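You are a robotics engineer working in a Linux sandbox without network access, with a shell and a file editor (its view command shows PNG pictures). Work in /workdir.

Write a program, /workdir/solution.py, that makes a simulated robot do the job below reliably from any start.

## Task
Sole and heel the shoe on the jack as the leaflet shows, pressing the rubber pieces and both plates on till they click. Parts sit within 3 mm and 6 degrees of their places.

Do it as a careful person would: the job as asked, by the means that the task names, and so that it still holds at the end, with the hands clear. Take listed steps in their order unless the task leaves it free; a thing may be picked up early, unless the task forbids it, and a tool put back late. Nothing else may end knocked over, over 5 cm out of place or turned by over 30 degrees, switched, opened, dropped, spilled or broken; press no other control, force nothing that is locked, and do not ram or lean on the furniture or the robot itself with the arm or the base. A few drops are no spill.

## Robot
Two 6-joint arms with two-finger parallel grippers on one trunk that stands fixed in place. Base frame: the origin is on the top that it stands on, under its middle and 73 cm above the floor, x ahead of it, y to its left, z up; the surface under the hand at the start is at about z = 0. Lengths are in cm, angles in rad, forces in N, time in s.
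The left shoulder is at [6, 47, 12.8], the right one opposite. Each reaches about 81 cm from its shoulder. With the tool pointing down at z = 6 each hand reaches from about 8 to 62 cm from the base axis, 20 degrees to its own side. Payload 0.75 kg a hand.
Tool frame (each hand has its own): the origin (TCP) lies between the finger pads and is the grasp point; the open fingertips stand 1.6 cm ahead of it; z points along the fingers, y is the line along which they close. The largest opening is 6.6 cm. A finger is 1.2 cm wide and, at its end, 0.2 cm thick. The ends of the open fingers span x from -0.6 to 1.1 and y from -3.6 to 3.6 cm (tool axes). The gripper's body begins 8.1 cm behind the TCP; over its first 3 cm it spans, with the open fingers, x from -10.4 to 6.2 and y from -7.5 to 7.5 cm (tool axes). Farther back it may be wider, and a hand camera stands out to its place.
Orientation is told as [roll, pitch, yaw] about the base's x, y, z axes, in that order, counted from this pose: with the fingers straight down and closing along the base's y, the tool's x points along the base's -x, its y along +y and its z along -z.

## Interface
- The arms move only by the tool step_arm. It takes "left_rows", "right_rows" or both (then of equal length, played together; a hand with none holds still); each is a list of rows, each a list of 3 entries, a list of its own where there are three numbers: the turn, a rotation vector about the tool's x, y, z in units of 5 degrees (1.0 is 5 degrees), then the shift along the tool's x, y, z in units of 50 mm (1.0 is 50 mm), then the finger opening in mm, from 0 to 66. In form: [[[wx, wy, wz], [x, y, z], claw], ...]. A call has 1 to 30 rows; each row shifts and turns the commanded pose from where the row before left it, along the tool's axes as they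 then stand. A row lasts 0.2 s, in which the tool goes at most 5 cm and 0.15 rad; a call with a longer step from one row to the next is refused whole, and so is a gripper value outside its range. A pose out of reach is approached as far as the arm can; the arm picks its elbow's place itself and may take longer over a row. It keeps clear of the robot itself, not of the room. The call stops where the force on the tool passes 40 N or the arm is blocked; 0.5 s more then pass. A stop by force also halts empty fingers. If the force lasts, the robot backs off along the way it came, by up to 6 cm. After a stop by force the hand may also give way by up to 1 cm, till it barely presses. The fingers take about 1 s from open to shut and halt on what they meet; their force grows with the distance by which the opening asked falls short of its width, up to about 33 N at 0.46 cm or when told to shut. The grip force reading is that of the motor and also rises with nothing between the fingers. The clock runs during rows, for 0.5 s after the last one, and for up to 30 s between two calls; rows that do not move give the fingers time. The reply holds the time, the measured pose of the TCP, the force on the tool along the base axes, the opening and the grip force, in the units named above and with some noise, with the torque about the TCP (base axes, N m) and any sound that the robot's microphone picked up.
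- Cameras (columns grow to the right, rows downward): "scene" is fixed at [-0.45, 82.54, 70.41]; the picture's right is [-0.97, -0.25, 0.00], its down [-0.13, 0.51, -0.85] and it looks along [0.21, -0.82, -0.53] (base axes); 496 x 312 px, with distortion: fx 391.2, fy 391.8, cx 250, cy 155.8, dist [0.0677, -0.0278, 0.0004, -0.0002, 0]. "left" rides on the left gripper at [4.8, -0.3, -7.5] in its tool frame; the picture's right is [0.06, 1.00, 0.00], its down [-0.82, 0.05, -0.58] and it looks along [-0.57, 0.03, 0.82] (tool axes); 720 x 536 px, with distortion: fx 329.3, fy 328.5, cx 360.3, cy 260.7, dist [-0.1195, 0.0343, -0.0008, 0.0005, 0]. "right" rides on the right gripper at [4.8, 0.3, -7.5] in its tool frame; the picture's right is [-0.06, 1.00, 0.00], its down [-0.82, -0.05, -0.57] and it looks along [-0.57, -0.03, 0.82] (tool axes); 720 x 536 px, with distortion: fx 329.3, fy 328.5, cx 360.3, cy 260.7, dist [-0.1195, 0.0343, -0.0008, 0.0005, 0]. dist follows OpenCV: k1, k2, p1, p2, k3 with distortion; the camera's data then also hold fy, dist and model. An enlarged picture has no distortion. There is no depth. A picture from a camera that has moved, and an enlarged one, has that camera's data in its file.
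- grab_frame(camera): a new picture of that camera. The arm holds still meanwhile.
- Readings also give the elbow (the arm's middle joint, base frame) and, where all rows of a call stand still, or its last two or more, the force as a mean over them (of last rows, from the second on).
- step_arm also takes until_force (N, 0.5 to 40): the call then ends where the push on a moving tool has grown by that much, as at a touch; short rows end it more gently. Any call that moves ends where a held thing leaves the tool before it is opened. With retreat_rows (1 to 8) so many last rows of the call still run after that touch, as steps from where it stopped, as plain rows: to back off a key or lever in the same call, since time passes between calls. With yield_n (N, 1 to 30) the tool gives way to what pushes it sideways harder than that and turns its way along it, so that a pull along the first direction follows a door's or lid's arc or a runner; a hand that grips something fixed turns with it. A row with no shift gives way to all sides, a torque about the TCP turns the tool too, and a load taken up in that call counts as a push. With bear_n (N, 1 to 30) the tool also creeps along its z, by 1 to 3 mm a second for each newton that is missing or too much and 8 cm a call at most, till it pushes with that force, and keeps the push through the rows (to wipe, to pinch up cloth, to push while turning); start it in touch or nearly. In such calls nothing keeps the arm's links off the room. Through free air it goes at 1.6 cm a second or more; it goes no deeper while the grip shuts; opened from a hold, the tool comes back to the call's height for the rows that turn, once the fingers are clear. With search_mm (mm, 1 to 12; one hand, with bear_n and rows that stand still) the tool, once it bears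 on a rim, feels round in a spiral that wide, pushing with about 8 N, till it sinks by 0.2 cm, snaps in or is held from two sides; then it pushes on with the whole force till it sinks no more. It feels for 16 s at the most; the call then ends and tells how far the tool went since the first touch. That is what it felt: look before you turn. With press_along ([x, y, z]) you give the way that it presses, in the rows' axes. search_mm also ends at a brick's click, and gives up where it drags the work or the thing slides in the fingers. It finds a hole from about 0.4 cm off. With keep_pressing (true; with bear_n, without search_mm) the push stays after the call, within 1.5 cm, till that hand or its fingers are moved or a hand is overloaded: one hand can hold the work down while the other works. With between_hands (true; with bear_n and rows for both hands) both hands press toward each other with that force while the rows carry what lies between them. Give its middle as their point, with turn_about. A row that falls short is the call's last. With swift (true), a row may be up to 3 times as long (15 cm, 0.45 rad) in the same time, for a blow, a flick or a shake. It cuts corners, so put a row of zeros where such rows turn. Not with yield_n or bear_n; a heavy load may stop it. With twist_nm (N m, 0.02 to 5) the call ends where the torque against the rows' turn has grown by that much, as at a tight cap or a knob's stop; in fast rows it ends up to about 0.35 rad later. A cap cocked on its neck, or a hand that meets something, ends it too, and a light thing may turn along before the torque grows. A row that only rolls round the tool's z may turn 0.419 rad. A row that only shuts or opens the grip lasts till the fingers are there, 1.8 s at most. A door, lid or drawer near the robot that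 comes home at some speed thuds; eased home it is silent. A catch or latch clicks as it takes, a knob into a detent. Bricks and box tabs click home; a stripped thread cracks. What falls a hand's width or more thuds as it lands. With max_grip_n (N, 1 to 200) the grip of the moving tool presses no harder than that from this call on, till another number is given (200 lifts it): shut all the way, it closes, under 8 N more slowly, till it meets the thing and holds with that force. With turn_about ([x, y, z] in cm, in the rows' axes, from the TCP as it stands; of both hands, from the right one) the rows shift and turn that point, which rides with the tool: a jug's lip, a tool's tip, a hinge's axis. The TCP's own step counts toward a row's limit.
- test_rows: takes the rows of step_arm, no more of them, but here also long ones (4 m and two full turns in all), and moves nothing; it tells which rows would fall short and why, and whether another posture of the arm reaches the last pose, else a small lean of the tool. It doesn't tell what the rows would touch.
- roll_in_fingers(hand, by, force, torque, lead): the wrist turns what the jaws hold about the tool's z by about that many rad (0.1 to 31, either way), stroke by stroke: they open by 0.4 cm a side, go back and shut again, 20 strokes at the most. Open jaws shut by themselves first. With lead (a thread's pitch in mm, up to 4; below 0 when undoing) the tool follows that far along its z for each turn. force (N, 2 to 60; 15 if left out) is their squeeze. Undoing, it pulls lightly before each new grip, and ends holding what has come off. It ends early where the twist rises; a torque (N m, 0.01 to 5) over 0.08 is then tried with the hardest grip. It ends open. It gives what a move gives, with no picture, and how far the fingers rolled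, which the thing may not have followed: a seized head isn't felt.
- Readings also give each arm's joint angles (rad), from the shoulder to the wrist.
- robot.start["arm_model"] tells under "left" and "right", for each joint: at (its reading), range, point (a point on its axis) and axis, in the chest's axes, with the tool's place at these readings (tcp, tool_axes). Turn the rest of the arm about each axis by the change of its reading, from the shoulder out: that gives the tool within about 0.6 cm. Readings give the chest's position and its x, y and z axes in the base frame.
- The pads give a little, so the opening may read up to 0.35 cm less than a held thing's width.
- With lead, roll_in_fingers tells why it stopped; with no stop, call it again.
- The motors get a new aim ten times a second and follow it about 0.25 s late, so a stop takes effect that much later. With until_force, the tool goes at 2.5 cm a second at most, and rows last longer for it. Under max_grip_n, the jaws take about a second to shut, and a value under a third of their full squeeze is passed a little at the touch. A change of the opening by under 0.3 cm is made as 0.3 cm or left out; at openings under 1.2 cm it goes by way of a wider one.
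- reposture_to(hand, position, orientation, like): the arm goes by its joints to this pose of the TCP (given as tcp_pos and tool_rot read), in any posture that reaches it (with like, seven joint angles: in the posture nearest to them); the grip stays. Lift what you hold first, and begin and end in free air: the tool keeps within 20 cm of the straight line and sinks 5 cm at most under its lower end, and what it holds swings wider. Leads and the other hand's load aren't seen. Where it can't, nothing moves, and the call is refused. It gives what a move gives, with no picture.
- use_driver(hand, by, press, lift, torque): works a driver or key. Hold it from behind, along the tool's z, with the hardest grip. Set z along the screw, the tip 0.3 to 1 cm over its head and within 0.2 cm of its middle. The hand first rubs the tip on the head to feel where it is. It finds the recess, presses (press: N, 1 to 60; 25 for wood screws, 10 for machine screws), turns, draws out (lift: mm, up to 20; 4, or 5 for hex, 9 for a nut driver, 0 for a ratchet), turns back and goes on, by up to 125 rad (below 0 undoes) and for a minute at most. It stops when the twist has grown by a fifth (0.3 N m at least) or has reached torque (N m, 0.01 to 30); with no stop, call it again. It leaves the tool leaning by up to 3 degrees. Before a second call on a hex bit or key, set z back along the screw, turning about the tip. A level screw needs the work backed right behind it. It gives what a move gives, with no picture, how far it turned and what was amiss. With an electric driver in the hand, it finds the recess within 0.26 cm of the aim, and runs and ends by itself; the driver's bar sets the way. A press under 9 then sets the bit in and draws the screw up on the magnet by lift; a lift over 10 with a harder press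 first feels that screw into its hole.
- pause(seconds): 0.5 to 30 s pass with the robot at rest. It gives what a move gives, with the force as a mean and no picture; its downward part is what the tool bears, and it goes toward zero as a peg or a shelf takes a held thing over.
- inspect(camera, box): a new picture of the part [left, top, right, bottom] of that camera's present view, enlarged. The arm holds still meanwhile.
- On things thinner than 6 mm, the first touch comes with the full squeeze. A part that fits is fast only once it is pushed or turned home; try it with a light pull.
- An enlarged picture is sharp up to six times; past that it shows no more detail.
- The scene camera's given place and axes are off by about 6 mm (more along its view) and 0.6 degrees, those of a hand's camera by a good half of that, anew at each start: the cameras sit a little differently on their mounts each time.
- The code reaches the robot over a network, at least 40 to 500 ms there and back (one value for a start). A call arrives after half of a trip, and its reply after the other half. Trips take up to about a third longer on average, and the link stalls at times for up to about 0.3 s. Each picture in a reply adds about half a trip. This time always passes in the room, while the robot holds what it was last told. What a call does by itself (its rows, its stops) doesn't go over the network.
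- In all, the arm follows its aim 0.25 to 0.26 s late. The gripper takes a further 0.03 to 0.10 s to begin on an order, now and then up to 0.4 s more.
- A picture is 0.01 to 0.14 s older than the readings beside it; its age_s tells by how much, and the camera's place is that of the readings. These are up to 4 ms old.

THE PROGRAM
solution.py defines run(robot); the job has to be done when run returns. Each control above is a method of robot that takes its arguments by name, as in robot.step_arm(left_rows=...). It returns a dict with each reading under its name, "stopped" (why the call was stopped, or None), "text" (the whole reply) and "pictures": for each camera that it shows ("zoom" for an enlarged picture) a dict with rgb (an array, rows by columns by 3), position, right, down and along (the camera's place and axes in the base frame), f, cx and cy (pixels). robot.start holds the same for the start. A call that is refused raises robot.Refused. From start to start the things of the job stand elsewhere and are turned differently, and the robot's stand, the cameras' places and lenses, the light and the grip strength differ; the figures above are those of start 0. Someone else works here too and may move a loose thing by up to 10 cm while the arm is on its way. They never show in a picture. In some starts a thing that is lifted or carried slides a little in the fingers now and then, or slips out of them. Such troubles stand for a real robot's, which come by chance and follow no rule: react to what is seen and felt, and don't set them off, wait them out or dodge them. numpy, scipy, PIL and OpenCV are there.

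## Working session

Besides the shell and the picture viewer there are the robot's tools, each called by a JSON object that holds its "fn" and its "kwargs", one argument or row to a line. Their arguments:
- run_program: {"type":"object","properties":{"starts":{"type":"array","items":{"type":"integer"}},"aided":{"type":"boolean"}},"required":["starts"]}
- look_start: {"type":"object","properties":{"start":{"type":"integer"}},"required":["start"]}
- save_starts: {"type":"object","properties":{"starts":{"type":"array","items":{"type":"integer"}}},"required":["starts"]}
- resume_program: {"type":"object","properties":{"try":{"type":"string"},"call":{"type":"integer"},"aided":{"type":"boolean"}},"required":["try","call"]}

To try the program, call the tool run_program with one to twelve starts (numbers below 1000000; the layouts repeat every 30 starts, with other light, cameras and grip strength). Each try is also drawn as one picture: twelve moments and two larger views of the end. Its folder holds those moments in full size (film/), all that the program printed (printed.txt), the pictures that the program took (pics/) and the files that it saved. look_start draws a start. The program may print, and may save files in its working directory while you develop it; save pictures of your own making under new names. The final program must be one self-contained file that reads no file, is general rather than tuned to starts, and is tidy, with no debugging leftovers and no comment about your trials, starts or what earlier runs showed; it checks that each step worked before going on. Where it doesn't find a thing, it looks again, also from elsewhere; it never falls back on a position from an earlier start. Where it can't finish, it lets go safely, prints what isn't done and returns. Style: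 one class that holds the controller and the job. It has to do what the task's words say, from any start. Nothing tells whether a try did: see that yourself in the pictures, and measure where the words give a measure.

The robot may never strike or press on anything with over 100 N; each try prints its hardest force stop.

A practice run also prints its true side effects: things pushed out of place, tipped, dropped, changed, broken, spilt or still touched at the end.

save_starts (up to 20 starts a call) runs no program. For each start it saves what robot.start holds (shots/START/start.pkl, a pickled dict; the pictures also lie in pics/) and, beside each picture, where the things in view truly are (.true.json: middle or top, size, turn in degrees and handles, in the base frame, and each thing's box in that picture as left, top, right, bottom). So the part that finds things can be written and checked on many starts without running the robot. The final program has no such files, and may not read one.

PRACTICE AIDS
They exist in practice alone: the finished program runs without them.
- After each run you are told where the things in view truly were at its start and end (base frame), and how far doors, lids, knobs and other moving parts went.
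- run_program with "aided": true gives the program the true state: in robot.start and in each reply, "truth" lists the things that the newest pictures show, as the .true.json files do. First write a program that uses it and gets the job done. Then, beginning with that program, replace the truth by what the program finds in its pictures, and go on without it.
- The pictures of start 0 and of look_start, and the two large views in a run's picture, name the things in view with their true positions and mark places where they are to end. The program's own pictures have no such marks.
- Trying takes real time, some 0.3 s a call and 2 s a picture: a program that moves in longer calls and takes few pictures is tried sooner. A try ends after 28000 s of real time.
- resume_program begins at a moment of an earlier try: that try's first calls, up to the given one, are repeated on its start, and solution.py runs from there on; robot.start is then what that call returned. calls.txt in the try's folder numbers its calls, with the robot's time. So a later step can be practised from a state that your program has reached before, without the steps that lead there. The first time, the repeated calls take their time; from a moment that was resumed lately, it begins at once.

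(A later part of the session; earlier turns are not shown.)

{"fn": "run_program", "kwargs": {
  "starts": [124,130,137,139]
}}

```text
start 124: the program ran to its end; ended at 1391 s after 698 calls; force stops 0; side effects: none; picture: runs/044_start124/film.png
truly, at the start (base frame, cm): steel shank middle [30.0, 51.3, 1.1], turned -55.0 degrees; cork filler middle [38.4, 45.6, 2.0], turned -69.0 degrees; leather outsole middle [24.9, 31.9, 1.2], turned -179.0 degrees; brown heel lift middle [19.7, -14.3, 2.1], turned -113.0 degrees; tan heel lift middle [28.3, -18.0, 2.1], turned -113.0 degrees; brown heel lift middle [24.7, -26.5, 2.1], turned -113.0 degrees; tan heel lift middle [16.1, -22.8, 2.1], turned -113.0 degrees; rubber heel piece middle [12.4, -31.2, 2.1], turned -113.0 degrees; brass heel plate middle [22.1, -32.5, 1.8], turned -113.0 degrees; steel toe plate middle [20.0, -37.8, 2.0], turned -113.0 degrees; rubber grip pad middle [41.8, 37.0, 1.8], turned -69.0 degrees; lasted shoe middle [22.5, 9.0, 10.3], turned -90.0 degrees; sole parts board middle [32.3, 44.8, 1.8], turned -69.0 degrees; heel parts board middle [20.3, -24.8, 0.9], turned -113.0 degrees; leaflet middle [49.3, -14.8, 13.3], turned -99.0 degrees
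truly, at the end (base frame, cm): steel shank middle [22.9, 10.9, 13.9], turned -90.0 degrees; cork filler middle [22.4, 3.1, 14.8], turned -89.0 degrees; leather outsole middle [22.5, 9.0, 14.4], turned -90.0 degrees; brown heel lift middle [22.6, 17.9, 14.0], turned -90.0 degrees; tan heel lift middle [22.5, 17.9, 14.5], turned -90.0 degrees; brown heel lift middle [22.5, 17.9, 15.0], turned -90.0 degrees; tan heel lift middle [22.5, 17.9, 15.5], turned -90.0 degrees; rubber heel piece middle [22.5, 17.9, 16.1], turned -90.0 degrees; brass heel plate middle [22.5, 19.9, 16.3], turned -90.0 degrees; steel toe plate middle [22.1, -2.0, 15.7], turned -90.0 degrees; rubber grip pad middle [22.5, 3.4, 15.5], turned -91.0 degrees; sole parts board middle [32.4, 44.6, 1.8], turned -68.0 degrees; heel parts board middle [20.3, -25.1, 0.9], turned -113.0 degrees; lasted shoe middle [22.5, 9.0, 10.3], turned -90.0 degrees
finished

start 130: the program ran to its end; ended at 926 s after 520 calls; force stops 0; side effects: none; picture: runs/044_start130/film.png
truly, at the start (base frame, cm): steel shank middle [41.2, 41.0, 0.3], turned -145.0 degrees; cork filler middle [31.3, 37.9, 2.0], turned -92.0 degrees; leather outsole middle [37.7, 21.6, 1.4], turned 111.0 degrees; brown heel lift middle [17.8, -11.7, 2.1], turned -78.0 degrees; tan heel lift middle [27.0, -9.8, 2.1], turned -78.0 degrees; brown heel lift middle [28.9, -18.8, 2.1], turned -78.0 degrees; tan heel lift middle [19.7, -20.7, 2.1], turned -78.0 degrees; rubber heel piece middle [21.6, -29.7, 2.1], turned -78.0 degrees; brass heel plate middle [30.2, -25.3, 1.8], turned -78.0 degrees; steel toe plate middle [31.5, -30.9, 2.0], turned -78.0 degrees; rubber grip pad middle [31.0, 28.7, 1.8], turned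 -92.0 degrees; lasted shoe middle [22.5, 9.0, 10.3], turned -90.0 degrees; sole parts board middle [25.4, 39.6, 1.8], turned -92.0 degrees; leaflet middle [51.7, -21.3, 13.3], turned -93.0 degrees; heel parts board middle [24.3, -20.0, 0.9], turned -78.0 degrees
truly, at the end (base frame, cm): steel shank middle [22.8, 10.9, 13.9], turned -91.0 degrees; cork filler middle [22.4, 3.2, 14.8], turned -90.0 degrees; leather outsole middle [22.4, 9.0, 14.4], turned -91.0 degrees; brown heel lift middle [22.5, 17.9, 15.0], turned -90.0 degrees; tan heel lift middle [22.5, 17.9, 15.5], turned -91.0 degrees; brown heel lift middle [22.5, 17.9, 14.0], turned -90.0 degrees; tan heel lift middle [22.5, 17.9, 14.5], turned -90.0 degrees; rubber heel piece middle [22.5, 17.9, 16.1], turned -90.0 degrees; brass heel plate middle [22.5, 20.0, 16.3], turned -90.0 degrees; steel toe plate middle [22.0, -2.0, 15.7], turned -91.0 degrees; rubber grip pad middle [22.3, 3.4, 15.5], turned -91.0 degrees; sole parts board middle [25.4, 39.6, 1.8], turned -92.0 degrees; leaflet middle [51.7, -21.3, 13.3], turned -93.0 degrees; heel parts board middle [24.2, -20.0, 0.9], turned -79.0 degrees; lasted shoe middle [22.5, 9.0, 10.3], turned -91.0 degrees
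finished

start 137: the program ran to its end; ended at 1161 s after 720 calls; force stops 0; side effects: none; picture: runs/044_start137/film.png
truly, at the start (base frame, cm): steel shank middle [13.8, 12.4, 0.3], turned -75.0 degrees; cork filler middle [40.1, 25.5, 2.0], turned -81.0 degrees; leather outsole middle [44.8, 40.1, 0.6], turned 97.0 degrees; brown heel lift middle [22.7, -26.1, 2.1], turned -88.0 degrees; tan heel lift middle [32.1, -25.8, 2.1], turned -88.0 degrees; brown heel lift middle [32.3, -35.0, 2.1], turned -88.0 degrees; tan heel lift middle [22.9, -35.3, 2.1], turned -88.0 degrees; rubber heel piece middle [23.2, -44.5, 2.1], turned -88.0 degrees; brass heel plate middle [32.5, -41.6, 1.8], turned -88.0 degrees; steel toe plate middle [32.8, -47.3, 2.0], turned -88.0 degrees; rubber grip pad middle [41.5, 16.4, 1.8], turned -81.0 degrees; lasted shoe middle [22.5, -6.0, 10.3], turned -90.0 degrees; leaflet middle [50.0, -25.8, 13.3], turned -95.0 degrees; heel parts board middle [27.6, -35.3, 0.9], turned -88.0 degrees; sole parts board middle [33.9, 26.1, 1.8], turned -81.0 degrees
truly, at the end (base frame, cm): cork filler middle [22.2, -11.8, 14.8], turned -91.0 degrees; leather outsole middle [22.4, -6.0, 14.4], turned -91.0 degrees; tan heel lift middle [22.5, 2.9, 15.5], turned -90.0 degrees; brown heel lift middle [22.5, 2.9, 15.0], turned -90.0 degrees; tan heel lift middle [22.5, 2.9, 14.5], turned -89.0 degrees; rubber heel piece middle [22.5, 2.9, 16.1], turned -90.0 degrees; brass heel plate middle [22.5, 4.9, 16.3], turned -90.0 degrees; steel toe plate middle [22.0, -17.0, 15.7], turned -91.0 degrees; rubber grip pad middle [22.3, -11.6, 15.5], turned -91.0 degrees; heel parts board middle [27.6, -35.3, 0.9], turned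 -88.0 degrees; leaflet middle [50.0, -25.8, 13.3], turned -95.0 degrees; sole parts board middle [34.0, 26.1, 1.8], turned -81.0 degrees
finished

start 139: the program ran to its end; ended at 971 s after 566 calls; force stops 0; side effects: none; picture: runs/044_start139/film.png
truly, at the start (base frame, cm): steel shank middle [33.6, 41.1, 0.3], turned -173.0 degrees; cork filler middle [40.2, 20.8, 2.0], turned -94.0 degrees; leather outsole middle [26.8, 22.4, 2.5], turned -123.0 degrees; brown heel lift middle [21.7, -26.6, 2.1], turned -91.0 degrees; tan heel lift middle [31.1, -26.7, 2.1], turned -91.0 degrees; brown heel lift middle [31.0, -35.9, 2.1], turned -91.0 degrees; tan heel lift middle [21.6, -35.8, 2.1], turned -91.0 degrees; rubber heel piece middle [21.5, -45.0, 2.1], turned -91.0 degrees; brass heel plate middle [30.9, -42.5, 1.8], turned -91.0 degrees; steel toe plate middle [30.9, -48.2, 2.0], turned -91.0 degrees; rubber grip pad middle [39.5, 11.6, 1.8], turned -94.0 degrees; lasted shoe middle [27.5, -6.0, 10.3], turned -90.0 degrees; heel parts board middle [26.3, -36.0, 0.9], turned -91.0 degrees; sole parts board middle [34.3, 22.7, 1.8], turned -94.0 degrees; leaflet middle [53.7, -32.5, 13.3], turned -105.0 degrees
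truly, at the end (base frame, cm): steel shank middle [27.9, -4.1, 13.9], turned -91.0 degrees; cork filler middle [27.4, -11.8, 14.8], turned -91.0 degrees; leather outsole middle [27.4, -6.0, 14.4], turned -91.0 degrees; tan heel lift middle [27.6, 3.0, 15.5], turned -91.0 degrees; rubber heel piece middle [27.5, 2.9, 16.1], turned -91.0 degrees; brass heel plate middle [27.6, 5.0, 16.3], turned -91.0 degrees; steel toe plate middle [27.0, -17.0, 15.7], turned -91.0 degrees; rubber grip pad middle [27.3, -11.6, 15.5], turned -91.0 degrees; heel parts board middle [26.2, -36.1, 0.9], turned -91.0 degrees; leaflet middle [53.7, -32.5, 13.3], turned -105.0 degrees; sole parts board middle [34.3, 22.7, 1.8], turned -94.0 degrees
finished
```

```bash
cd /workdir; for s in 124 130 137 139; do echo "== $s"; grep -E "HALT|nudge |CHECK|heard|left the|recover" runs/044_start$s/log.txt | cut -c1-150 | sed 's/CHECKPOINT/CK/'; done
```

```text
== 124
[47 t=107 r=168] CK 47 steel shank
[50 t=144 r=199] HALT the steel shank is not where it was
[106 t=262 r=333] CK 106 cork filler
[145 t=332 r=407] CK 145 leather outsole
[181 t=400 r=499] CK 181 brown heel lift
[215 t=465 r=582] CK 215 tan heel lift
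[294 t=612 r=776] CK 294 brown heel lift
[354 t=732 r=937] CK 354 tan heel lift
[420 t=872 r=1107] CK 420 rubber heel piece
   [487 t=1013.5] step_arm ['heard: snap']
[489 t=1016 r=1309] CK 489 brass heel plate
   [579 t=1190.1] step_arm ['heard: snap']
[581 t=1193 r=1539] CK 581 rubber grip pad
   [631 t=1273.8] step_arm ['heard: snap']
[633 t=1277 r=1707] CK 633 steel toe plate
[640 t=1294 r=1730] nudge right [0.   0.   0.45 0.   0.   0.  ] cost 1.64 opening 1.5 [-0.  0. -1.]
   [693 t=1381.5] step_arm ['heard: snap']
[695 t=1384 r=1854] CK 695 end
== 130
[44 t=110 r=168] CK 44 steel shank
[93 t=213 r=271] CK 93 cork filler
[135 t=281 r=346] CK 135 leather outsole
[162 t=328 r=412] CK 162 brown heel lift
[193 t=386 r=489] CK 193 tan heel lift
[225 t=446 r=571] CK 225 brown heel lift
[267 t=508 r=653] CK 267 tan heel lift
[300 t=565 r=730] CK 300 rubber heel piece
   [344 t=640.0] step_arm ['heard: snap']
[346 t=643 r=835] CK 346 brass heel plate
   [412 t=758.6] step_arm ['heard: snap']
[414 t=761 r=996] CK 414 rubber grip pad
   [456 t=825.4] step_arm ['heard: snap']
[458 t=828 r=1110] CK 458 steel toe plate
   [515 t=917.6] step_arm ['heard: snap']
[517 t=920 r=1243] CK 517 end
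== 137
[42 t=90 r=151] CK 42 steel shank
[96 t=221 r=297] CK 96 cork filler
[151 t=314 r=386] CK 151 leather outsole
[163 t=335 r=408] HALT the fingers missed the leather outsole
[223 t=437 r=564] CK 223 brown heel lift
[257 t=488 r=630] CK 257 tan heel lift
[289 t=535 r=695] CK 289 brown heel lift
[332 t=596 r=774] CK 332 tan heel lift
[378 t=659 r=865] CK 378 rubber heel piece
   [451 t=780.2] step_arm ['heard: snap']
[453 t=783 r=1036] CK 453 brass heel plate
   [516 t=876.8] step_arm ['heard: snap']
[518 t=879 r=1169] CK 518 rubber grip pad
[583 t=968 r=1343] HALT the rubber grip pad did not go onto its pins
   [660 t=1076.1] step_arm ['heard: snap']
[662 t=1079 r=1523] CK 662 steel toe plate
   [715 t=1153.5] step_arm ['heard: snap']
[717 t=1156 r=1644] CK 717 end
== 139
[40 t=86 r=144] CK 40 steel shank
[82 t=178 r=240] CK 82 cork filler
[126 t=252 r=327] CK 126 leather outsole
[159 t=313 r=417] CK 159 brown heel lift
[190 t=362 r=481] CK 190 tan heel lift
[243 t=456 r=608] CK 243 brown heel lift
[280 t=506 r=678] CK 280 tan heel lift
[312 t=550 r=745] CK 312 rubber heel piece
[314 t=556 r=756] nudge right [0.  0.  1.2 0.  0.  0. ] cost 1.28 opening 4.3 [-0.    -0.389 -0.921]
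   [384 t=666.8] step_arm ['heard: snap']
[386 t=669 r=910] CK 386 brass heel plate
   [459 t=805.0] step_arm ['heard: snap']
[461 t=807 r=1077] CK 461 rubber grip pad
   [505 t=885.5] step_arm ['heard: snap']
[507 t=888 r=1217] CK 507 steel toe plate
   [561 t=963.9] step_arm ['heard: snap']
[563 t=966 r=1351] CK 563 end
```

```bash
cd /workdir; for s in 137 139; do echo "== $s"; grep -E "CHECK|lies" runs/044_start$s/log.txt | cut -c1-130 | sed 's/CHECKPOINT/CK/' | head -24; done
```

```text
== 137
[42 t=90 r=151] CK 42 steel shank
[77 t=196 r=274]    lies [-0.014  0.001  0.004 -0.075  0.136  0.253] astray 0.35
[96 t=221 r=297]    lies [-0.036 -0.     0.007 -0.016  0.108  0.088] astray 0.28
[96 t=221 r=297] CK 96 cork filler
[130 t=282 r=362]    lies [-0.011 -0.003 -0.     0.006 -0.218  0.407] astray 0.49
[151 t=314 r=386]    lies [-0.025 -0.006 -0.     0.002 -0.09   0.424] astray 0.51
[151 t=314 r=386] CK 151 leather outsole
[223 t=437 r=564]    lies [ 0.004  0.006 -0.015 -0.073  0.059 -0.   ] astray 0.28
[223 t=437 r=564] CK 223 brown heel lift
[257 t=488 r=630]    lies [ 0.001 -0.003  0.002  0.01  -0.009  0.   ] astray 0.02
[257 t=488 r=630] CK 257 tan heel lift
[289 t=535 r=695]    lies [ 0.003 -0.002  0.009 -0.016 -0.029  0.   ] astray 0.06
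[289 t=535 r=695] CK 289 brown heel lift
[332 t=596 r=774]    lies [-0.    -0.007 -0.016  0.04  -0.032  0.   ] astray 0.11
[332 t=596 r=774] CK 332 tan heel lift
[378 t=659 r=865]    lies [-0.001 -0.005 -0.004  0.003 -0.061  0.   ] astray 0.07
[378 t=659 r=865] CK 378 rubber heel piece
[440 t=761 r=999]    lies [ 0.005 -0.007  0.001 -0.021  0.098  0.171] astray 0.22
[453 t=783 r=1036] CK 453 brass heel plate
[510 t=868 r=1155]    lies [ 0.005 -0.     0.003  0.005  0.    -0.033] astray 0.04
[518 t=879 r=1169] CK 518 rubber grip pad
[655 t=1069 r=1503]    lies [ 0.009 -0.006 -0.002 -0.01  -0.028  0.046] astray 0.09
[662 t=1079 r=1523] CK 662 steel toe plate
[710 t=1146 r=1630]    lies [ 0.008  0.03  -0.002 -0.094  0.018  0.257] astray 0.38
== 139
[40 t=86 r=144] CK 40 steel shank
[67 t=156 r=217]    lies [ 0.083 -0.008 -0.     0.051 -0.101 -0.04 ] astray 0.44
[82 t=178 r=240]    lies [-0.013  0.003 -0.002  0.075  0.108  0.069] astray 0.19
[82 t=178 r=240] CK 82 cork filler
[108 t=224 r=300]    lies [-0.016 -0.053 -0.004  0.01  -0.204  0.569] astray 0.75
[126 t=252 r=327]    lies [ 0.016 -0.017  0.002  0.069  0.034  0.031] astray 0.13
[126 t=252 r=327] CK 126 leather outsole
[159 t=313 r=417]    lies [ 0.003 -0.004 -0.006 -0.145  0.021  0.   ] astray 0.23
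[159 t=313 r=417] CK 159 brown heel lift
[190 t=362 r=481]    lies [-0.002 -0.002 -0.002  0.055  0.058  0.   ] astray 0.09
[190 t=362 r=481] CK 190 tan heel lift
[243 t=456 r=608]    lies [-0.004  0.01  -0.007 -0.046 -0.082  0.   ] astray 0.12
[243 t=456 r=608] CK 243 brown heel lift
[280 t=506 r=678]    lies [-0.007 -0.005  0.003 -0.016 -0.078  0.   ] astray 0.09
[280 t=506 r=678] CK 280 tan heel lift
[312 t=550 r=745]    lies [-0.001  0.001 -0.016  0.045 -0.007  0.   ] astray 0.10
[312 t=550 r=745] CK 312 rubber heel piece
[376 t=654 r=885]    lies [ 0.002 -0.01   0.002 -0.069 -0.084  0.162] astray 0.22
[386 t=669 r=910] CK 386 brass heel plate
[451 t=794 r=1061]    lies [ 0.012  0.024 -0.012 -0.025  0.008  0.158] astray 0.22
[461 t=807 r=1077] CK 461 rubber grip pad
[497 t=874 r=1189]    lies [ 0.009 -0.003  0.002 -0.01   0.019  0.055] astray 0.09
[507 t=888 r=1217] CK 507 steel toe plate
[555 t=956 r=1334]    lies [-0.     0.043 -0.001 -0.04  -0.021  0.255] astray 0.40
```

{"fn": "run_program", "kwargs": {
  "starts": [126,135,144,127,143,146]
}}

```text
start 126: the program ran to its end; ended at 1160 s after 578 calls; force stops 0; side effects: none; picture: runs/045_start126/film.png
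truly, at the start (base frame, cm): steel shank middle [42.9, 40.7, 0.7], turned -136.0 degrees; cork filler middle [41.4, 32.3, 1.5], turned -68.0 degrees; leather outsole middle [22.2, 33.4, 0.8], turned 110.0 degrees; brown heel lift middle [19.8, -16.5, 2.1], turned -88.0 degrees; tan heel lift middle [29.2, -16.2, 2.1], turned -88.0 degrees; brown heel lift middle [29.5, -25.4, 2.1], turned -88.0 degrees; tan heel lift middle [20.1, -25.7, 2.1], turned -88.0 degrees; rubber heel piece middle [20.5, -34.9, 2.1], turned -88.0 degrees; brass heel plate middle [29.8, -32.0, 1.8], turned -88.0 degrees; steel toe plate middle [30.1, -37.7, 2.0], turned -88.0 degrees; rubber grip pad middle [43.7, 27.2, 1.8], turned -69.0 degrees; lasted shoe middle [27.5, 4.0, 10.3], turned -90.0 degrees; leaflet middle [55.0, -15.0, 13.3], turned -101.0 degrees; heel parts board middle [24.8, -25.8, 0.9], turned -88.0 degrees; sole parts board middle [34.3, 34.9, 1.8], turned -69.0 degrees
truly, at the end (base frame, cm): cork filler middle [27.5, -1.9, 14.8], turned -90.0 degrees; leather outsole middle [27.5, 4.0, 14.4], turned -90.0 degrees; brown heel lift middle [27.5, 13.0, 14.0], turned -91.0 degrees; tan heel lift middle [27.5, 13.0, 15.5], turned -89.0 degrees; brown heel lift middle [27.5, 13.0, 15.0], turned -89.0 degrees; tan heel lift middle [27.5, 13.0, 14.5], turned -91.0 degrees; rubber heel piece middle [27.5, 12.9, 16.1], turned -90.0 degrees; brass heel plate middle [27.5, 14.9, 16.3], turned -90.0 degrees; steel toe plate middle [27.1, -7.0, 15.7], turned -90.0 degrees; rubber grip pad middle [27.4, -1.6, 15.5], turned -90.0 degrees; sole parts board middle [34.2, 34.9, 1.8], turned -69.0 degrees; heel parts board middle [24.8, -25.8, 0.9], turned -88.0 degrees
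finished

start 135: the program ran to its end; ended at 1118 s after 584 calls; force stops 0; side effects: none; picture: runs/045_start135/film.png
truly, at the start (base frame, cm): steel shank middle [36.0, 50.4, 0.7], turned -159.0 degrees; cork filler middle [32.0, 37.5, 2.0], turned -90.0 degrees; leather outsole middle [22.4, 27.9, 2.3], turned 31.0 degrees; brown heel lift middle [20.1, -14.9, 2.1], turned -86.0 degrees; tan heel lift middle [29.5, -14.2, 2.1], turned -86.0 degrees; brown heel lift middle [30.2, -23.4, 2.1], turned -86.0 degrees; tan heel lift middle [20.8, -24.1, 2.1], turned -86.0 degrees; rubber heel piece middle [21.5, -33.3, 2.1], turned -86.0 degrees; brass heel plate middle [30.7, -29.9, 1.8], turned -86.0 degrees; steel toe plate middle [31.2, -35.6, 2.0], turned -86.0 degrees; rubber grip pad middle [32.0, 28.3, 1.8], turned -90.0 degrees; lasted shoe middle [22.5, 9.0, 10.3], turned -90.0 degrees; sole parts board middle [26.0, 39.0, 1.8], turned -90.0 degrees; heel parts board middle [25.5, -23.9, 0.9], turned -86.0 degrees
truly, at the end (base frame, cm): steel shank middle [22.8, 10.9, 13.9], turned -90.0 degrees; cork filler middle [22.5, 3.2, 14.8], turned -89.0 degrees; leather outsole middle [22.6, 9.1, 14.4], turned -90.0 degrees; brown heel lift middle [22.5, 18.0, 15.0], turned -90.0 degrees; tan heel lift middle [22.5, 17.9, 15.5], turned -90.0 degrees; brown heel lift middle [22.5, 17.9, 14.0], turned -91.0 degrees; tan heel lift middle [22.5, 18.0, 14.5], turned -90.0 degrees; rubber heel piece middle [22.5, 18.0, 16.1], turned -90.0 degrees; brass heel plate middle [22.5, 20.0, 16.3], turned -90.0 degrees; steel toe plate middle [22.2, -2.0, 15.7], turned -90.0 degrees; rubber grip pad middle [22.5, 3.4, 15.5], turned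 -90.0 degrees; sole parts board middle [26.0, 39.0, 1.8], turned -90.0 degrees; heel parts board middle [25.5, -23.9, 0.9], turned -86.0 degrees; lasted shoe middle [22.5, 9.0, 10.3], turned -90.0 degrees
finished

start 144: the program ran to its end; ended at 963 s after 555 calls; force stops 0; side effects: none; picture: runs/045_start144/film.png
truly, at the start (base frame, cm): steel shank middle [32.2, 23.1, 1.6], turned 65.0 degrees; cork filler middle [32.2, 36.1, 2.0], turned -90.0 degrees; leather outsole middle [23.4, 48.1, 2.3], turned -56.0 degrees; brown heel lift middle [27.4, -15.7, 2.1], turned -88.0 degrees; tan heel lift middle [36.8, -15.4, 2.1], turned -88.0 degrees; brown heel lift middle [37.2, -24.6, 2.1], turned -88.0 degrees; tan heel lift middle [27.8, -24.9, 2.1], turned -88.0 degrees; rubber heel piece middle [28.1, -34.1, 2.1], turned -88.0 degrees; brass heel plate middle [37.4, -31.1, 1.8], turned -88.0 degrees; steel toe plate middle [37.7, -36.9, 2.0], turned -88.0 degrees; rubber grip pad middle [32.3, 26.8, 2.2], turned -90.0 degrees; lasted shoe middle [27.5, 4.0, 10.3], turned -90.0 degrees; sole parts board middle [26.2, 37.5, 1.8], turned -90.0 degrees; heel parts board middle [32.5, -24.9, 0.9], turned -88.0 degrees
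truly, at the end (base frame, cm): steel shank middle [27.9, 5.5, 14.3], turned 90.0 degrees; cork filler middle [27.3, -1.8, 14.8], turned -91.0 degrees; leather outsole middle [27.5, 4.0, 15.0], turned -90.0 degrees; brown heel lift middle [27.4, -15.7, 2.1], turned -88.0 degrees; tan heel lift middle [36.8, -15.4, 2.1], turned -88.0 degrees; brown heel lift middle [37.2, -24.6, 2.1], turned -88.0 degrees; tan heel lift middle [27.8, -24.9, 2.1], turned -88.0 degrees; rubber heel piece middle [28.1, -34.1, 2.1], turned -88.0 degrees; brass heel plate middle [37.4, -31.1, 1.8], turned -88.0 degrees; steel toe plate middle [37.7, -36.9, 2.0], turned -88.0 degrees; rubber grip pad middle [32.4, 26.6, 1.8], turned -88.0 degrees; sole parts board middle [26.3, 37.5, 1.8], turned -90.0 degrees; heel parts board middle [32.5, -24.9, 0.9], turned -88.0 degrees
('failed', [2])

start 127: the program ran to its end; ended at 1160 s after 582 calls; force stops 0; side effects: none; picture: runs/045_start127/film.png
truly, at the start (base frame, cm): steel shank middle [40.6, 17.1, 0.3], turned 21.0 degrees; cork filler middle [42.4, 38.0, 2.0], turned -81.0 degrees; leather outsole middle [26.7, 45.7, 1.2], turned 83.0 degrees; brown heel lift middle [22.4, -16.3, 2.1], turned -101.0 degrees; tan heel lift middle [31.6, -18.2, 2.1], turned -101.0 degrees; brown heel lift middle [29.8, -27.2, 2.1], turned -101.0 degrees; tan heel lift middle [20.6, -25.3, 2.1], turned -101.0 degrees; rubber heel piece middle [18.7, -34.3, 2.1], turned -101.0 degrees; brass heel plate middle [28.5, -33.6, 1.8], turned -101.0 degrees; steel toe plate middle [27.4, -39.3, 2.0], turned -101.0 degrees; rubber grip pad middle [43.8, 28.9, 1.8], turned -81.0 degrees; lasted shoe middle [27.5, 4.0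, 10.3], turned -90.0 degrees; heel parts board middle [25.1, -26.4, 0.9], turned -101.0 degrees; leaflet middle [50.8, -30.6, 13.3], turned -90.0 degrees; sole parts board middle [36.3, 38.6, 1.8], turned -81.0 degrees
truly, at the end (base frame, cm): steel shank middle [27.8, 5.8, 13.9], turned -90.0 degrees; leather outsole middle [27.5, 4.0, 14.4], turned -91.0 degrees; brown heel lift middle [27.5, 12.9, 14.0], turned -91.0 degrees; tan heel lift middle [27.5, 12.9, 15.5], turned -93.0 degrees; brown heel lift middle [27.5, 12.9, 15.0], turned -92.0 degrees; tan heel lift middle [27.5, 12.9, 14.5], turned -91.0 degrees; rubber heel piece middle [27.5, 12.9, 16.1], turned -91.0 degrees; brass heel plate middle [27.5, 14.9, 16.3], turned -91.0 degrees; steel toe plate middle [27.0, -7.0, 15.7], turned -90.0 degrees; rubber grip pad middle [27.4, -1.6, 15.5], turned -91.0 degrees; sole parts board middle [36.3, 38.6, 1.8], turned -81.0 degrees; leaflet middle [50.8, -30.6, 13.3], turned -90.0 degrees; heel parts board middle [25.1, -26.4, 0.9], turned -101.0 degrees
finished

start 143: the program ran to its end; ended at 1062 s after 611 calls; force stops 3, the hardest at 40 N; side effects: none; picture: runs/045_start143/film.png
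truly, at the start (base frame, cm): steel shank middle [46.2, 25.7, 0.3], turned -170.0 degrees; cork filler middle [29.7, 21.8, 2.0], turned -94.0 degrees; leather outsole middle [11.0, 21.6, 2.3], turned -28.0 degrees; brown heel lift middle [17.8, -30.5, 2.1], turned -77.0 degrees; tan heel lift middle [27.0, -28.4, 2.1], turned -77.0 degrees; brown heel lift middle [29.1, -37.4, 2.1], turned -77.0 degrees; tan heel lift middle [19.9, -39.5, 2.1], turned -77.0 degrees; rubber heel piece middle [22.0, -48.5, 2.1], turned -77.0 degrees; brass heel plate middle [30.5, -43.8, 1.8], turned -77.0 degrees; steel toe plate middle [31.9, -49.3, 2.0], turned -77.0 degrees; rubber grip pad middle [29.1, 12.6, 1.8], turned -94.0 degrees; leaflet middle [49.0, -28.9, 13.3], turned -90.0 degrees; lasted shoe middle [27.5, -6.0, 10.3], turned -90.0 degrees; heel parts board middle [24.5, -38.6, 0.9], turned -77.0 degrees; sole parts board middle [23.8, 23.7, 1.8], turned -94.0 degrees
truly, at the end (base frame, cm): steel shank middle [27.9, -4.1, 13.9], turned -90.0 degrees; cork filler middle [27.4, -11.8, 14.8], turned -90.0 degrees; leather outsole middle [27.5, -6.0, 14.4], turned -90.0 degrees; brown heel lift middle [27.6, 2.9, 15.0], turned -91.0 degrees; tan heel lift middle [27.5, 2.9, 15.5], turned -90.0 degrees; brown heel lift middle [27.5, 2.9, 14.0], turned -90.0 degrees; tan heel lift middle [27.6, 3.0, 14.5], turned -90.0 degrees; rubber heel piece middle [27.5, 3.0, 16.1], turned -90.0 degrees; brass heel plate middle [27.5, 5.0, 16.3], turned -90.0 degrees; steel toe plate middle [27.1, -17.0, 15.7], turned -90.0 degrees; rubber grip pad middle [27.5, -11.6, 15.5], turned -90.0 degrees; heel parts board middle [24.5, -38.6, 0.9], turned -77.0 degrees; leaflet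 middle [49.0, -28.9, 13.3], turned -90.0 degrees; sole parts board middle [23.8, 23.7, 1.8], turned -94.0 degrees
finished

start 146: the program ran to its end; ended at 969 s after 550 calls; force stops 0; side effects: none; picture: runs/045_start146/film.png
truly, at the start (base frame, cm): steel shank middle [36.8, 30.4, 0.8], turned -154.0 degrees; cork filler middle [32.6, 32.8, 2.0], turned -80.0 degrees; leather outsole middle [17.0, 30.5, 1.4], turned 86.0 degrees; brown heel lift middle [17.4, -22.0, 2.1], turned -78.0 degrees; tan heel lift middle [26.6, -20.2, 2.1], turned -78.0 degrees; brown heel lift middle [28.5, -29.2, 2.1], turned -78.0 degrees; tan heel lift middle [19.3, -31.1, 2.1], turned -78.0 degrees; rubber heel piece middle [21.1, -40.1, 2.1], turned -78.0 degrees; brass heel plate middle [29.8, -35.6, 1.8], turned -78.0 degrees; steel toe plate middle [31.0, -41.2, 2.0], turned -78.0 degrees; rubber grip pad middle [34.4, 23.6, 1.8], turned -79.0 degrees; lasted shoe middle [22.5, -1.0, 10.3], turned -90.0 degrees; leaflet middle [52.0, -20.8, 13.3], turned -93.0 degrees; heel parts board middle [23.9, -30.3, 0.9], turned -78.0 degrees; sole parts board middle [26.6, 33.0, 1.8], turned -79.0 degrees
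truly, at the end (base frame, cm): steel shank middle [22.9, 0.9, 13.9], turned -90.0 degrees; cork filler middle [22.4, -6.8, 14.8], turned -91.0 degrees; leather outsole middle [22.4, -0.9, 14.4], turned -90.0 degrees; tan heel lift middle [22.5, 8.0, 14.5], turned -93.0 degrees; brown heel lift middle [22.5, 8.0, 14.0], turned -93.0 degrees; rubber heel piece middle [22.5, 8.0, 16.1], turned -90.0 degrees; brass heel plate middle [22.5, 10.0, 16.3], turned -90.0 degrees; steel toe plate middle [22.1, -12.0, 15.7], turned -90.0 degrees; rubber grip pad middle [22.4, -6.5, 15.5], turned -90.0 degrees; sole parts board middle [26.5, 33.0, 1.8], turned -80.0 degrees; heel parts board middle [23.9, -30.3, 0.9], turned -78.0 degrees; leaflet middle [52.0, -20.8, 13.3], turned -93.0 degrees
finished
```

```bash
cd /workdir; grep -vE "route|settle|take command" runs/045_start144/log.txt | sed -n '/CHECKPOINT .* steel shank/,/CHECKPOINT .* cork/p' | cut -c1-190; grep -E "assign" runs/045_start144/log.txt | head -14 | cut -c1-120; grep -E "HALT|CHECK" runs/045_start144/log.txt | cut -c1-120
```

```text
[41 t=95 r=185] CHECKPOINT 41 steel shank
[41 t=95 r=192] plan steel shank left cost 0.93 tilt 14 [-0.28  -0.    -0.001] w 1.40 
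[44 t=129 r=221] examine 16 steel shank merit 0.90 sup 0.94 seen 1.00 [32.272 23.009  1.305] slant 16.4
[46 t=131 r=226] examine 17 steel shank merit 0.81 sup 0.82 seen 1.00 [32.328 23.115  1.274] slant 31.2
[48 t=137 r=236] examine 18 steel shank merit 0.76 sup 0.78 seen 1.00 [32.308 23.031  1.283] slant 33.8
[53 t=144 r=243]       lower [ 0.004  0.006 -0.002 -0.14   0.156 -0.051] [-0.4 -0.2  3.6]
[53 t=144 r=243] at part ground 0.70 [ 0.004  0.006 -0.002 -0.103  0.166  0.094] [-0.4 -0.2  3.6]
[54 t=145 r=246] gripped 1.28 1.4 [ 0.002 -0.001  0.002 -0.006 -0.008  0.018] [ 0.1 -0.7  5.4]
[57 t=153 r=265] hold 19 sup 0.75 seen 0.79 [ 0.004 -0.087  0.013  0.205 -0.009 -0.022] None
[57 t=153 r=265] shoe 19 sup 0.95 seen 0.37 [ 0.001  0.002  0.002  0.003  0.103 -0.049]
[60 t=160 r=279] hold 20 sup 0.76 seen 0.77 [ 0.004 -0.077  0.01   0.146  0.009  0.018] None
[60 t=160 r=279] shoe 20 sup 0.84 seen 0.21 [-0.002 -0.001 -0.002 -0.019 -0.005 -0.002]
[62 t=165 r=285] hold 21 sup 0.80 seen 0.77 [ 0.006  0.027  0.004 -0.055  0.022 -0.017] None
[62 t=165 r=285] shoe 21 sup 0.82 seen 0.22 [ 0.    -0.     0.    -0.005  0.017 -0.019]
[68 t=172 r=294] drop 0.7041371069655528 0.7644946064477915
[71 t=176 r=299] poise left cost 0.41 [ 0.262 -0.    -0.965]
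[73 t=179 r=302] seat 22 steel shank sup 0.80 merit 0.78 colour 0.90
[73 t=179 r=302] shoe 22 sup 0.92 seen 0.33 [-0.     0.    -0.001  0.003 -0.075  0.047]
[73 t=179 r=302]    lies [ 0.068 -0.001 -0.001 -0.006 -0.038 -0.042] astray 0.36
[80 t=190 r=311] comb miss 0.8 gap 1.36 [ 0.003  0.006  0.004  0.096 -0.061 -0.057]
[88 t=200 r=321] comb miss 0.7 gap 1.39 [-0.002 -0.008  0.005 -0.01   0.035  0.01 ]
[96 t=212 r=331] comb miss 0.5 gap 0.0 [ 0.004 -0.     0.001  0.076 -0.02  -0.019]
[106 t=226 r=346] comb miss 1.6 gap 1.39 [ 0.002  0.01  -0.004  0.085 -0.011  0.077]
[117 t=241 r=362] comb miss 0.5 gap 0.0 [ 0.005  0.011 -0.002  0.073 -0.03  -0.038]
[127 t=256 r=379] comb miss 1.0 gap 1.39 [ 0.001  0.008 -0.007  0.021 -0.085  0.029]
[134 t=266 r=391] comb miss 0.7 gap 0.0 [ 0.001 -0.    -0.001  0.016  0.056 -0.066]
[140 t=275 r=402] comb miss 0.8 gap 1.39 [-0.001  0.002  0.002  0.101 -0.025 -0.109]
[145 t=279 r=409] seat 23 steel shank sup 0.73 merit 0.61 colour 0.64
[145 t=279 r=409] shoe 23 sup 0.91 seen 0.29 [ 0.001  0.    -0.003  0.031 -0.052 -0.009]
[145 t=279 r=409]    lies [ 0.068 -0.002 -0.003 -0.089 -0.009  0.013] astray 0.32
[145 t=279 r=409] HALT the steel shank does not sit
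[147 t=282 r=411] poise left cost 0.10 [ 0.262 -0.    -0.965]
[149 t=283 r=415] seat 24 steel shank sup 0.76 merit 0.71 colour 0.81
[149 t=283 r=415] shoe 24 sup 0.91 seen 0.34 [ 0.    -0.    -0.001  0.013  0.006  0.041]
[149 t=283 r=415]    lies [ 0.022 -0.135  0.03  -0.041 -0.491  0.047] astray 0.55
[156 t=294 r=425] comb miss 1.0 gap 0.0 [ 0.006  0.017  0.     0.082 -0.083 -0.058]
[166 t=308 r=439] comb miss 1.1 gap 1.36 [-0.002 -0.004  0.    -0.101 -0.149  0.025]
[175 t=320 r=449] comb miss 0.5 gap 0.0 [0.005 0.01  0.001 0.12  0.06  0.011]
[180 t=328 r=455] comb miss 0.4 gap 1.39 [ 0.     0.003  0.001 -0.05   0.041 -0.105]
[189 t=341 r=467] comb miss 0.8 gap 0.0 [ 0.007  0.008 -0.002  0.058  0.004 -0.041]
[195 t=349 r=473] comb miss 0.7 gap 1.39 [-0.     0.    -0.001 -0.029  0.005 -0.087]
[203 t=360 r=483] comb miss 0.7 gap 0.0 [ 0.001  0.001  0.006  0.112 -0.031 -0.007]
[211 t=372 r=492] comb miss 0.5 gap 0.0 [-0.002  0.005  0.001  0.023  0.056  0.008]
[215 t=376 r=497] seat 25 steel shank sup 0.80 merit 0.61 colour 0.62
[215 t=376 r=498] shoe 25 sup 0.90 seen 0.31 [ 0.    -0.     0.002 -0.039  0.053 -0.015]
[215 t=376 r=498]    lies [-0.004 -0.092  0.023 -0.064 -1.237  0.147] astray 1.26
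[215 t=376 r=498] CHECKPOINT 215 cork filler
[41 t=95 r=175] assign tan heel lift 0.93 [ 27.57  -25.069   1.657] 1
[41 t=95 r=175] assign steel toe plate 0.92 [ 37.668 -37.009   0.919] 2
[41 t=95 r=175] assign rubber heel piece 0.87 [ 27.861 -34.237   1.569] 2
[41 t=95 r=175] assign brass heel plate 0.87 [ 37.143 -31.377   1.636] 4
[41 t=95 r=175] assign brown heel lift 0.86 [ 36.951 -24.771   1.599] 2
[41 t=95 r=175] assign cork filler 0.86 [32.491 36.02   1.74 ] 4
[41 t=95 r=175] assign tan heel lift 0.85 [ 36.733 -15.607   1.432] 2
[41 t=95 r=175] assign brown heel lift 0.85 [ 27.311 -15.88    1.61 ] 3
[41 t=95 r=175] assign leather outsole 0.42 [23.794 47.831  2.245] 4
[41 t=95 r=175] assign steel shank 0.70 [32.384 23.215  1.06 ] 10
[41 t=95 r=175] assign rubber grip pad 0.57 [32.325 26.607  1.065] 5
[231 t=407 r=537] assign cork filler 0.78 [39.46  12.569  0.573] 5
[41 t=95 r=185] CHECKPOINT 41 steel shank
[145 t=279 r=409] HALT the steel shank does not sit
[215 t=376 r=498] CHECKPOINT 215 cork filler
[226 t=400 r=528] HALT the cork filler has slipped out
[299 t=516 r=655] CHECKPOINT 299 leather outsole
[341 t=617 r=820] HALT the leather outsole does not sit
[376 t=672 r=906] HALT the leather outsole does not sit
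[411 t=727 r=991] HALT the leather outsole does not sit
[450 t=785 r=1084] HALT the leather outsole does not sit
[482 t=838 r=1198] HALT the leather outsole does not sit
[515 t=898 r=1316] HALT the leather outsole does not sit
[550 t=954 r=1412] HALT the leather outsole does not sit
    self.say("HALT", why)
[550 t=954 r=1412] CHECKPOINT 550 fail
[552 t=957 r=1415] CHECKPOINT 552 end
```

```bash
cd /workdir; for s in 126 135 127 143 146; do echo "== $s"; grep -E "HALT|nudge |heard|left the|recover|stopped|force" runs/045_start$s/log.txt | cut -c1-170 | sed 's/CHECKPOINT/CK/'; done; sed -n '/^SHANK/,/^CORK/p' src/b_shapes.py; grep -n "def half_turns" -A8 src/*.py
```

```text
== 126
   [61 t=172.5] step_arm ['stopped in row 1 (left hand): the held thing left the tool; the commanded pose is now the measured one']
[61 t=172 r=269] HALT the steel shank has slipped out
   [403 t=819.3] step_arm ['heard: snap']
   [477 t=985.2] step_arm ['heard: snap']
   [526 t=1069.1] step_arm ['heard: snap']
   [573 t=1150.9] step_arm ['heard: snap']
== 135
[140 t=281 r=447] nudge left [ 0.  0.  0. -4.  0.  0.] cost 0.76 opening 4.5 [-0.    -0.565 -0.825]
   [405 t=814.0] step_arm ['heard: snap']
   [472 t=945.6] step_arm ['heard: snap']
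   [521 t=1023.8] step_arm ['heard: snap']
   [579 t=1109.6] step_arm ['heard: snap']
== 127
   [386 t=798.0] step_arm ['heard: snap']
   [457 t=941.5] step_arm ['heard: snap']
   [511 t=1043.0] step_arm ['heard: snap']
   [577 t=1150.1] step_arm ['heard: snap']
== 143
[209 t=406 r=618] nudge right [0.  0.  0.8 0.  0.  0. ] cost 5.03 opening 4.3 [-0.    -0.199 -0.98 ]
[334 t=609 r=900] nudge right [0.  0.  0.8 0.  0.  0. ] cost 0.65 opening 3.9 [-0.14 -0.14 -0.98]
   [400 t=726.3] step_arm ['heard: snap']
   [458 t=812.6] step_arm ['heard: snap']
   [473 t=844.3] step_arm ['stopped in row 24 (left hand): the held thing left the tool; the commanded pose is now the measured one']
[473 t=844 r=1307] HALT the rubber grip pad has slipped out
   [491 t=876.4] step_arm ['stopped in row 10 (right hand): the force on the tool passed its limit at 40 N (the readings are from after the stop); the commanded pose is n
   [504 t=898.1] step_arm ['stopped in row 11 (right hand): the force on the tool passed its limit at 40 N (the readings are from after the stop); the commanded pose is n
   [515 t=915.2] step_arm ['stopped in row 10 (right hand): the force on the tool passed its limit at 40 N (the readings are from after the stop); the commanded pose is n
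[518 t=918 r=1483] HALT the rubber grip pad is not in its seat
   [560 t=979.7] step_arm ['heard: snap']
   [606 t=1054.7] step_arm ['heard: snap']
== 146
[316 t=574 r=857] nudge right [0.  0.  1.2 0.  0.  0. ] cost 0.92 opening 4.3 [-0.    -0.199 -0.98 ]
   [374 t=676.1] step_arm ['heard: snap']
   [448 t=809.9] step_arm ['heard: snap']
   [500 t=898.8] step_arm ['heard: snap']
   [545 t=961.1] step_arm ['heard: snap']
SHANK = slab("steel shank", rounded((-1.863, 0.38), 4.4, 0.7, 0.29), 0.3, -0.3, bent=True, spacing=0.12,
             colour=STEEL, shiny=True, twins=half_turns(0.3, 1),
             lies=[turn(x=roll) @ inv(CHORD) for roll in (0, np.pi / 2, -np.pi / 2)],
             grips=[(x, 0.38, 0) for x in (-1.863, -0.7, -3.0, 0.9, -4.6)], bite=-0.03, deeper=0.15,
             sunk=True, combs=[(1.3, 0.38, 0), (-4.7, 0.38, 0)])
CORK = slab("cork filler", rounded((5.88, -0.062), 2.895, 2.395, 1.19), 0.4, 1.405,
src/b_shapes.py:138:def half_turns(thick, *axes):
src/b_shapes.py-139-    return [np.eye(4)] + [shift(z=thick / 2) @ turn(*np.pi * np.eye(3)[axis]) @ shift(z=-thick / 2) for axis in axes]
src/b_shapes.py-140-
src/b_shapes.py-141-
src/b_shapes.py-142-def lean_of(part, pose):
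src/b_shapes.py-143-    """How far a part is from lying the right way up."""
src/b_shapes.py-144-    return min(slant(pose @ twin) for twin in part.twins)
src/b_shapes.py-145-
src/b_shapes.py-146-
```

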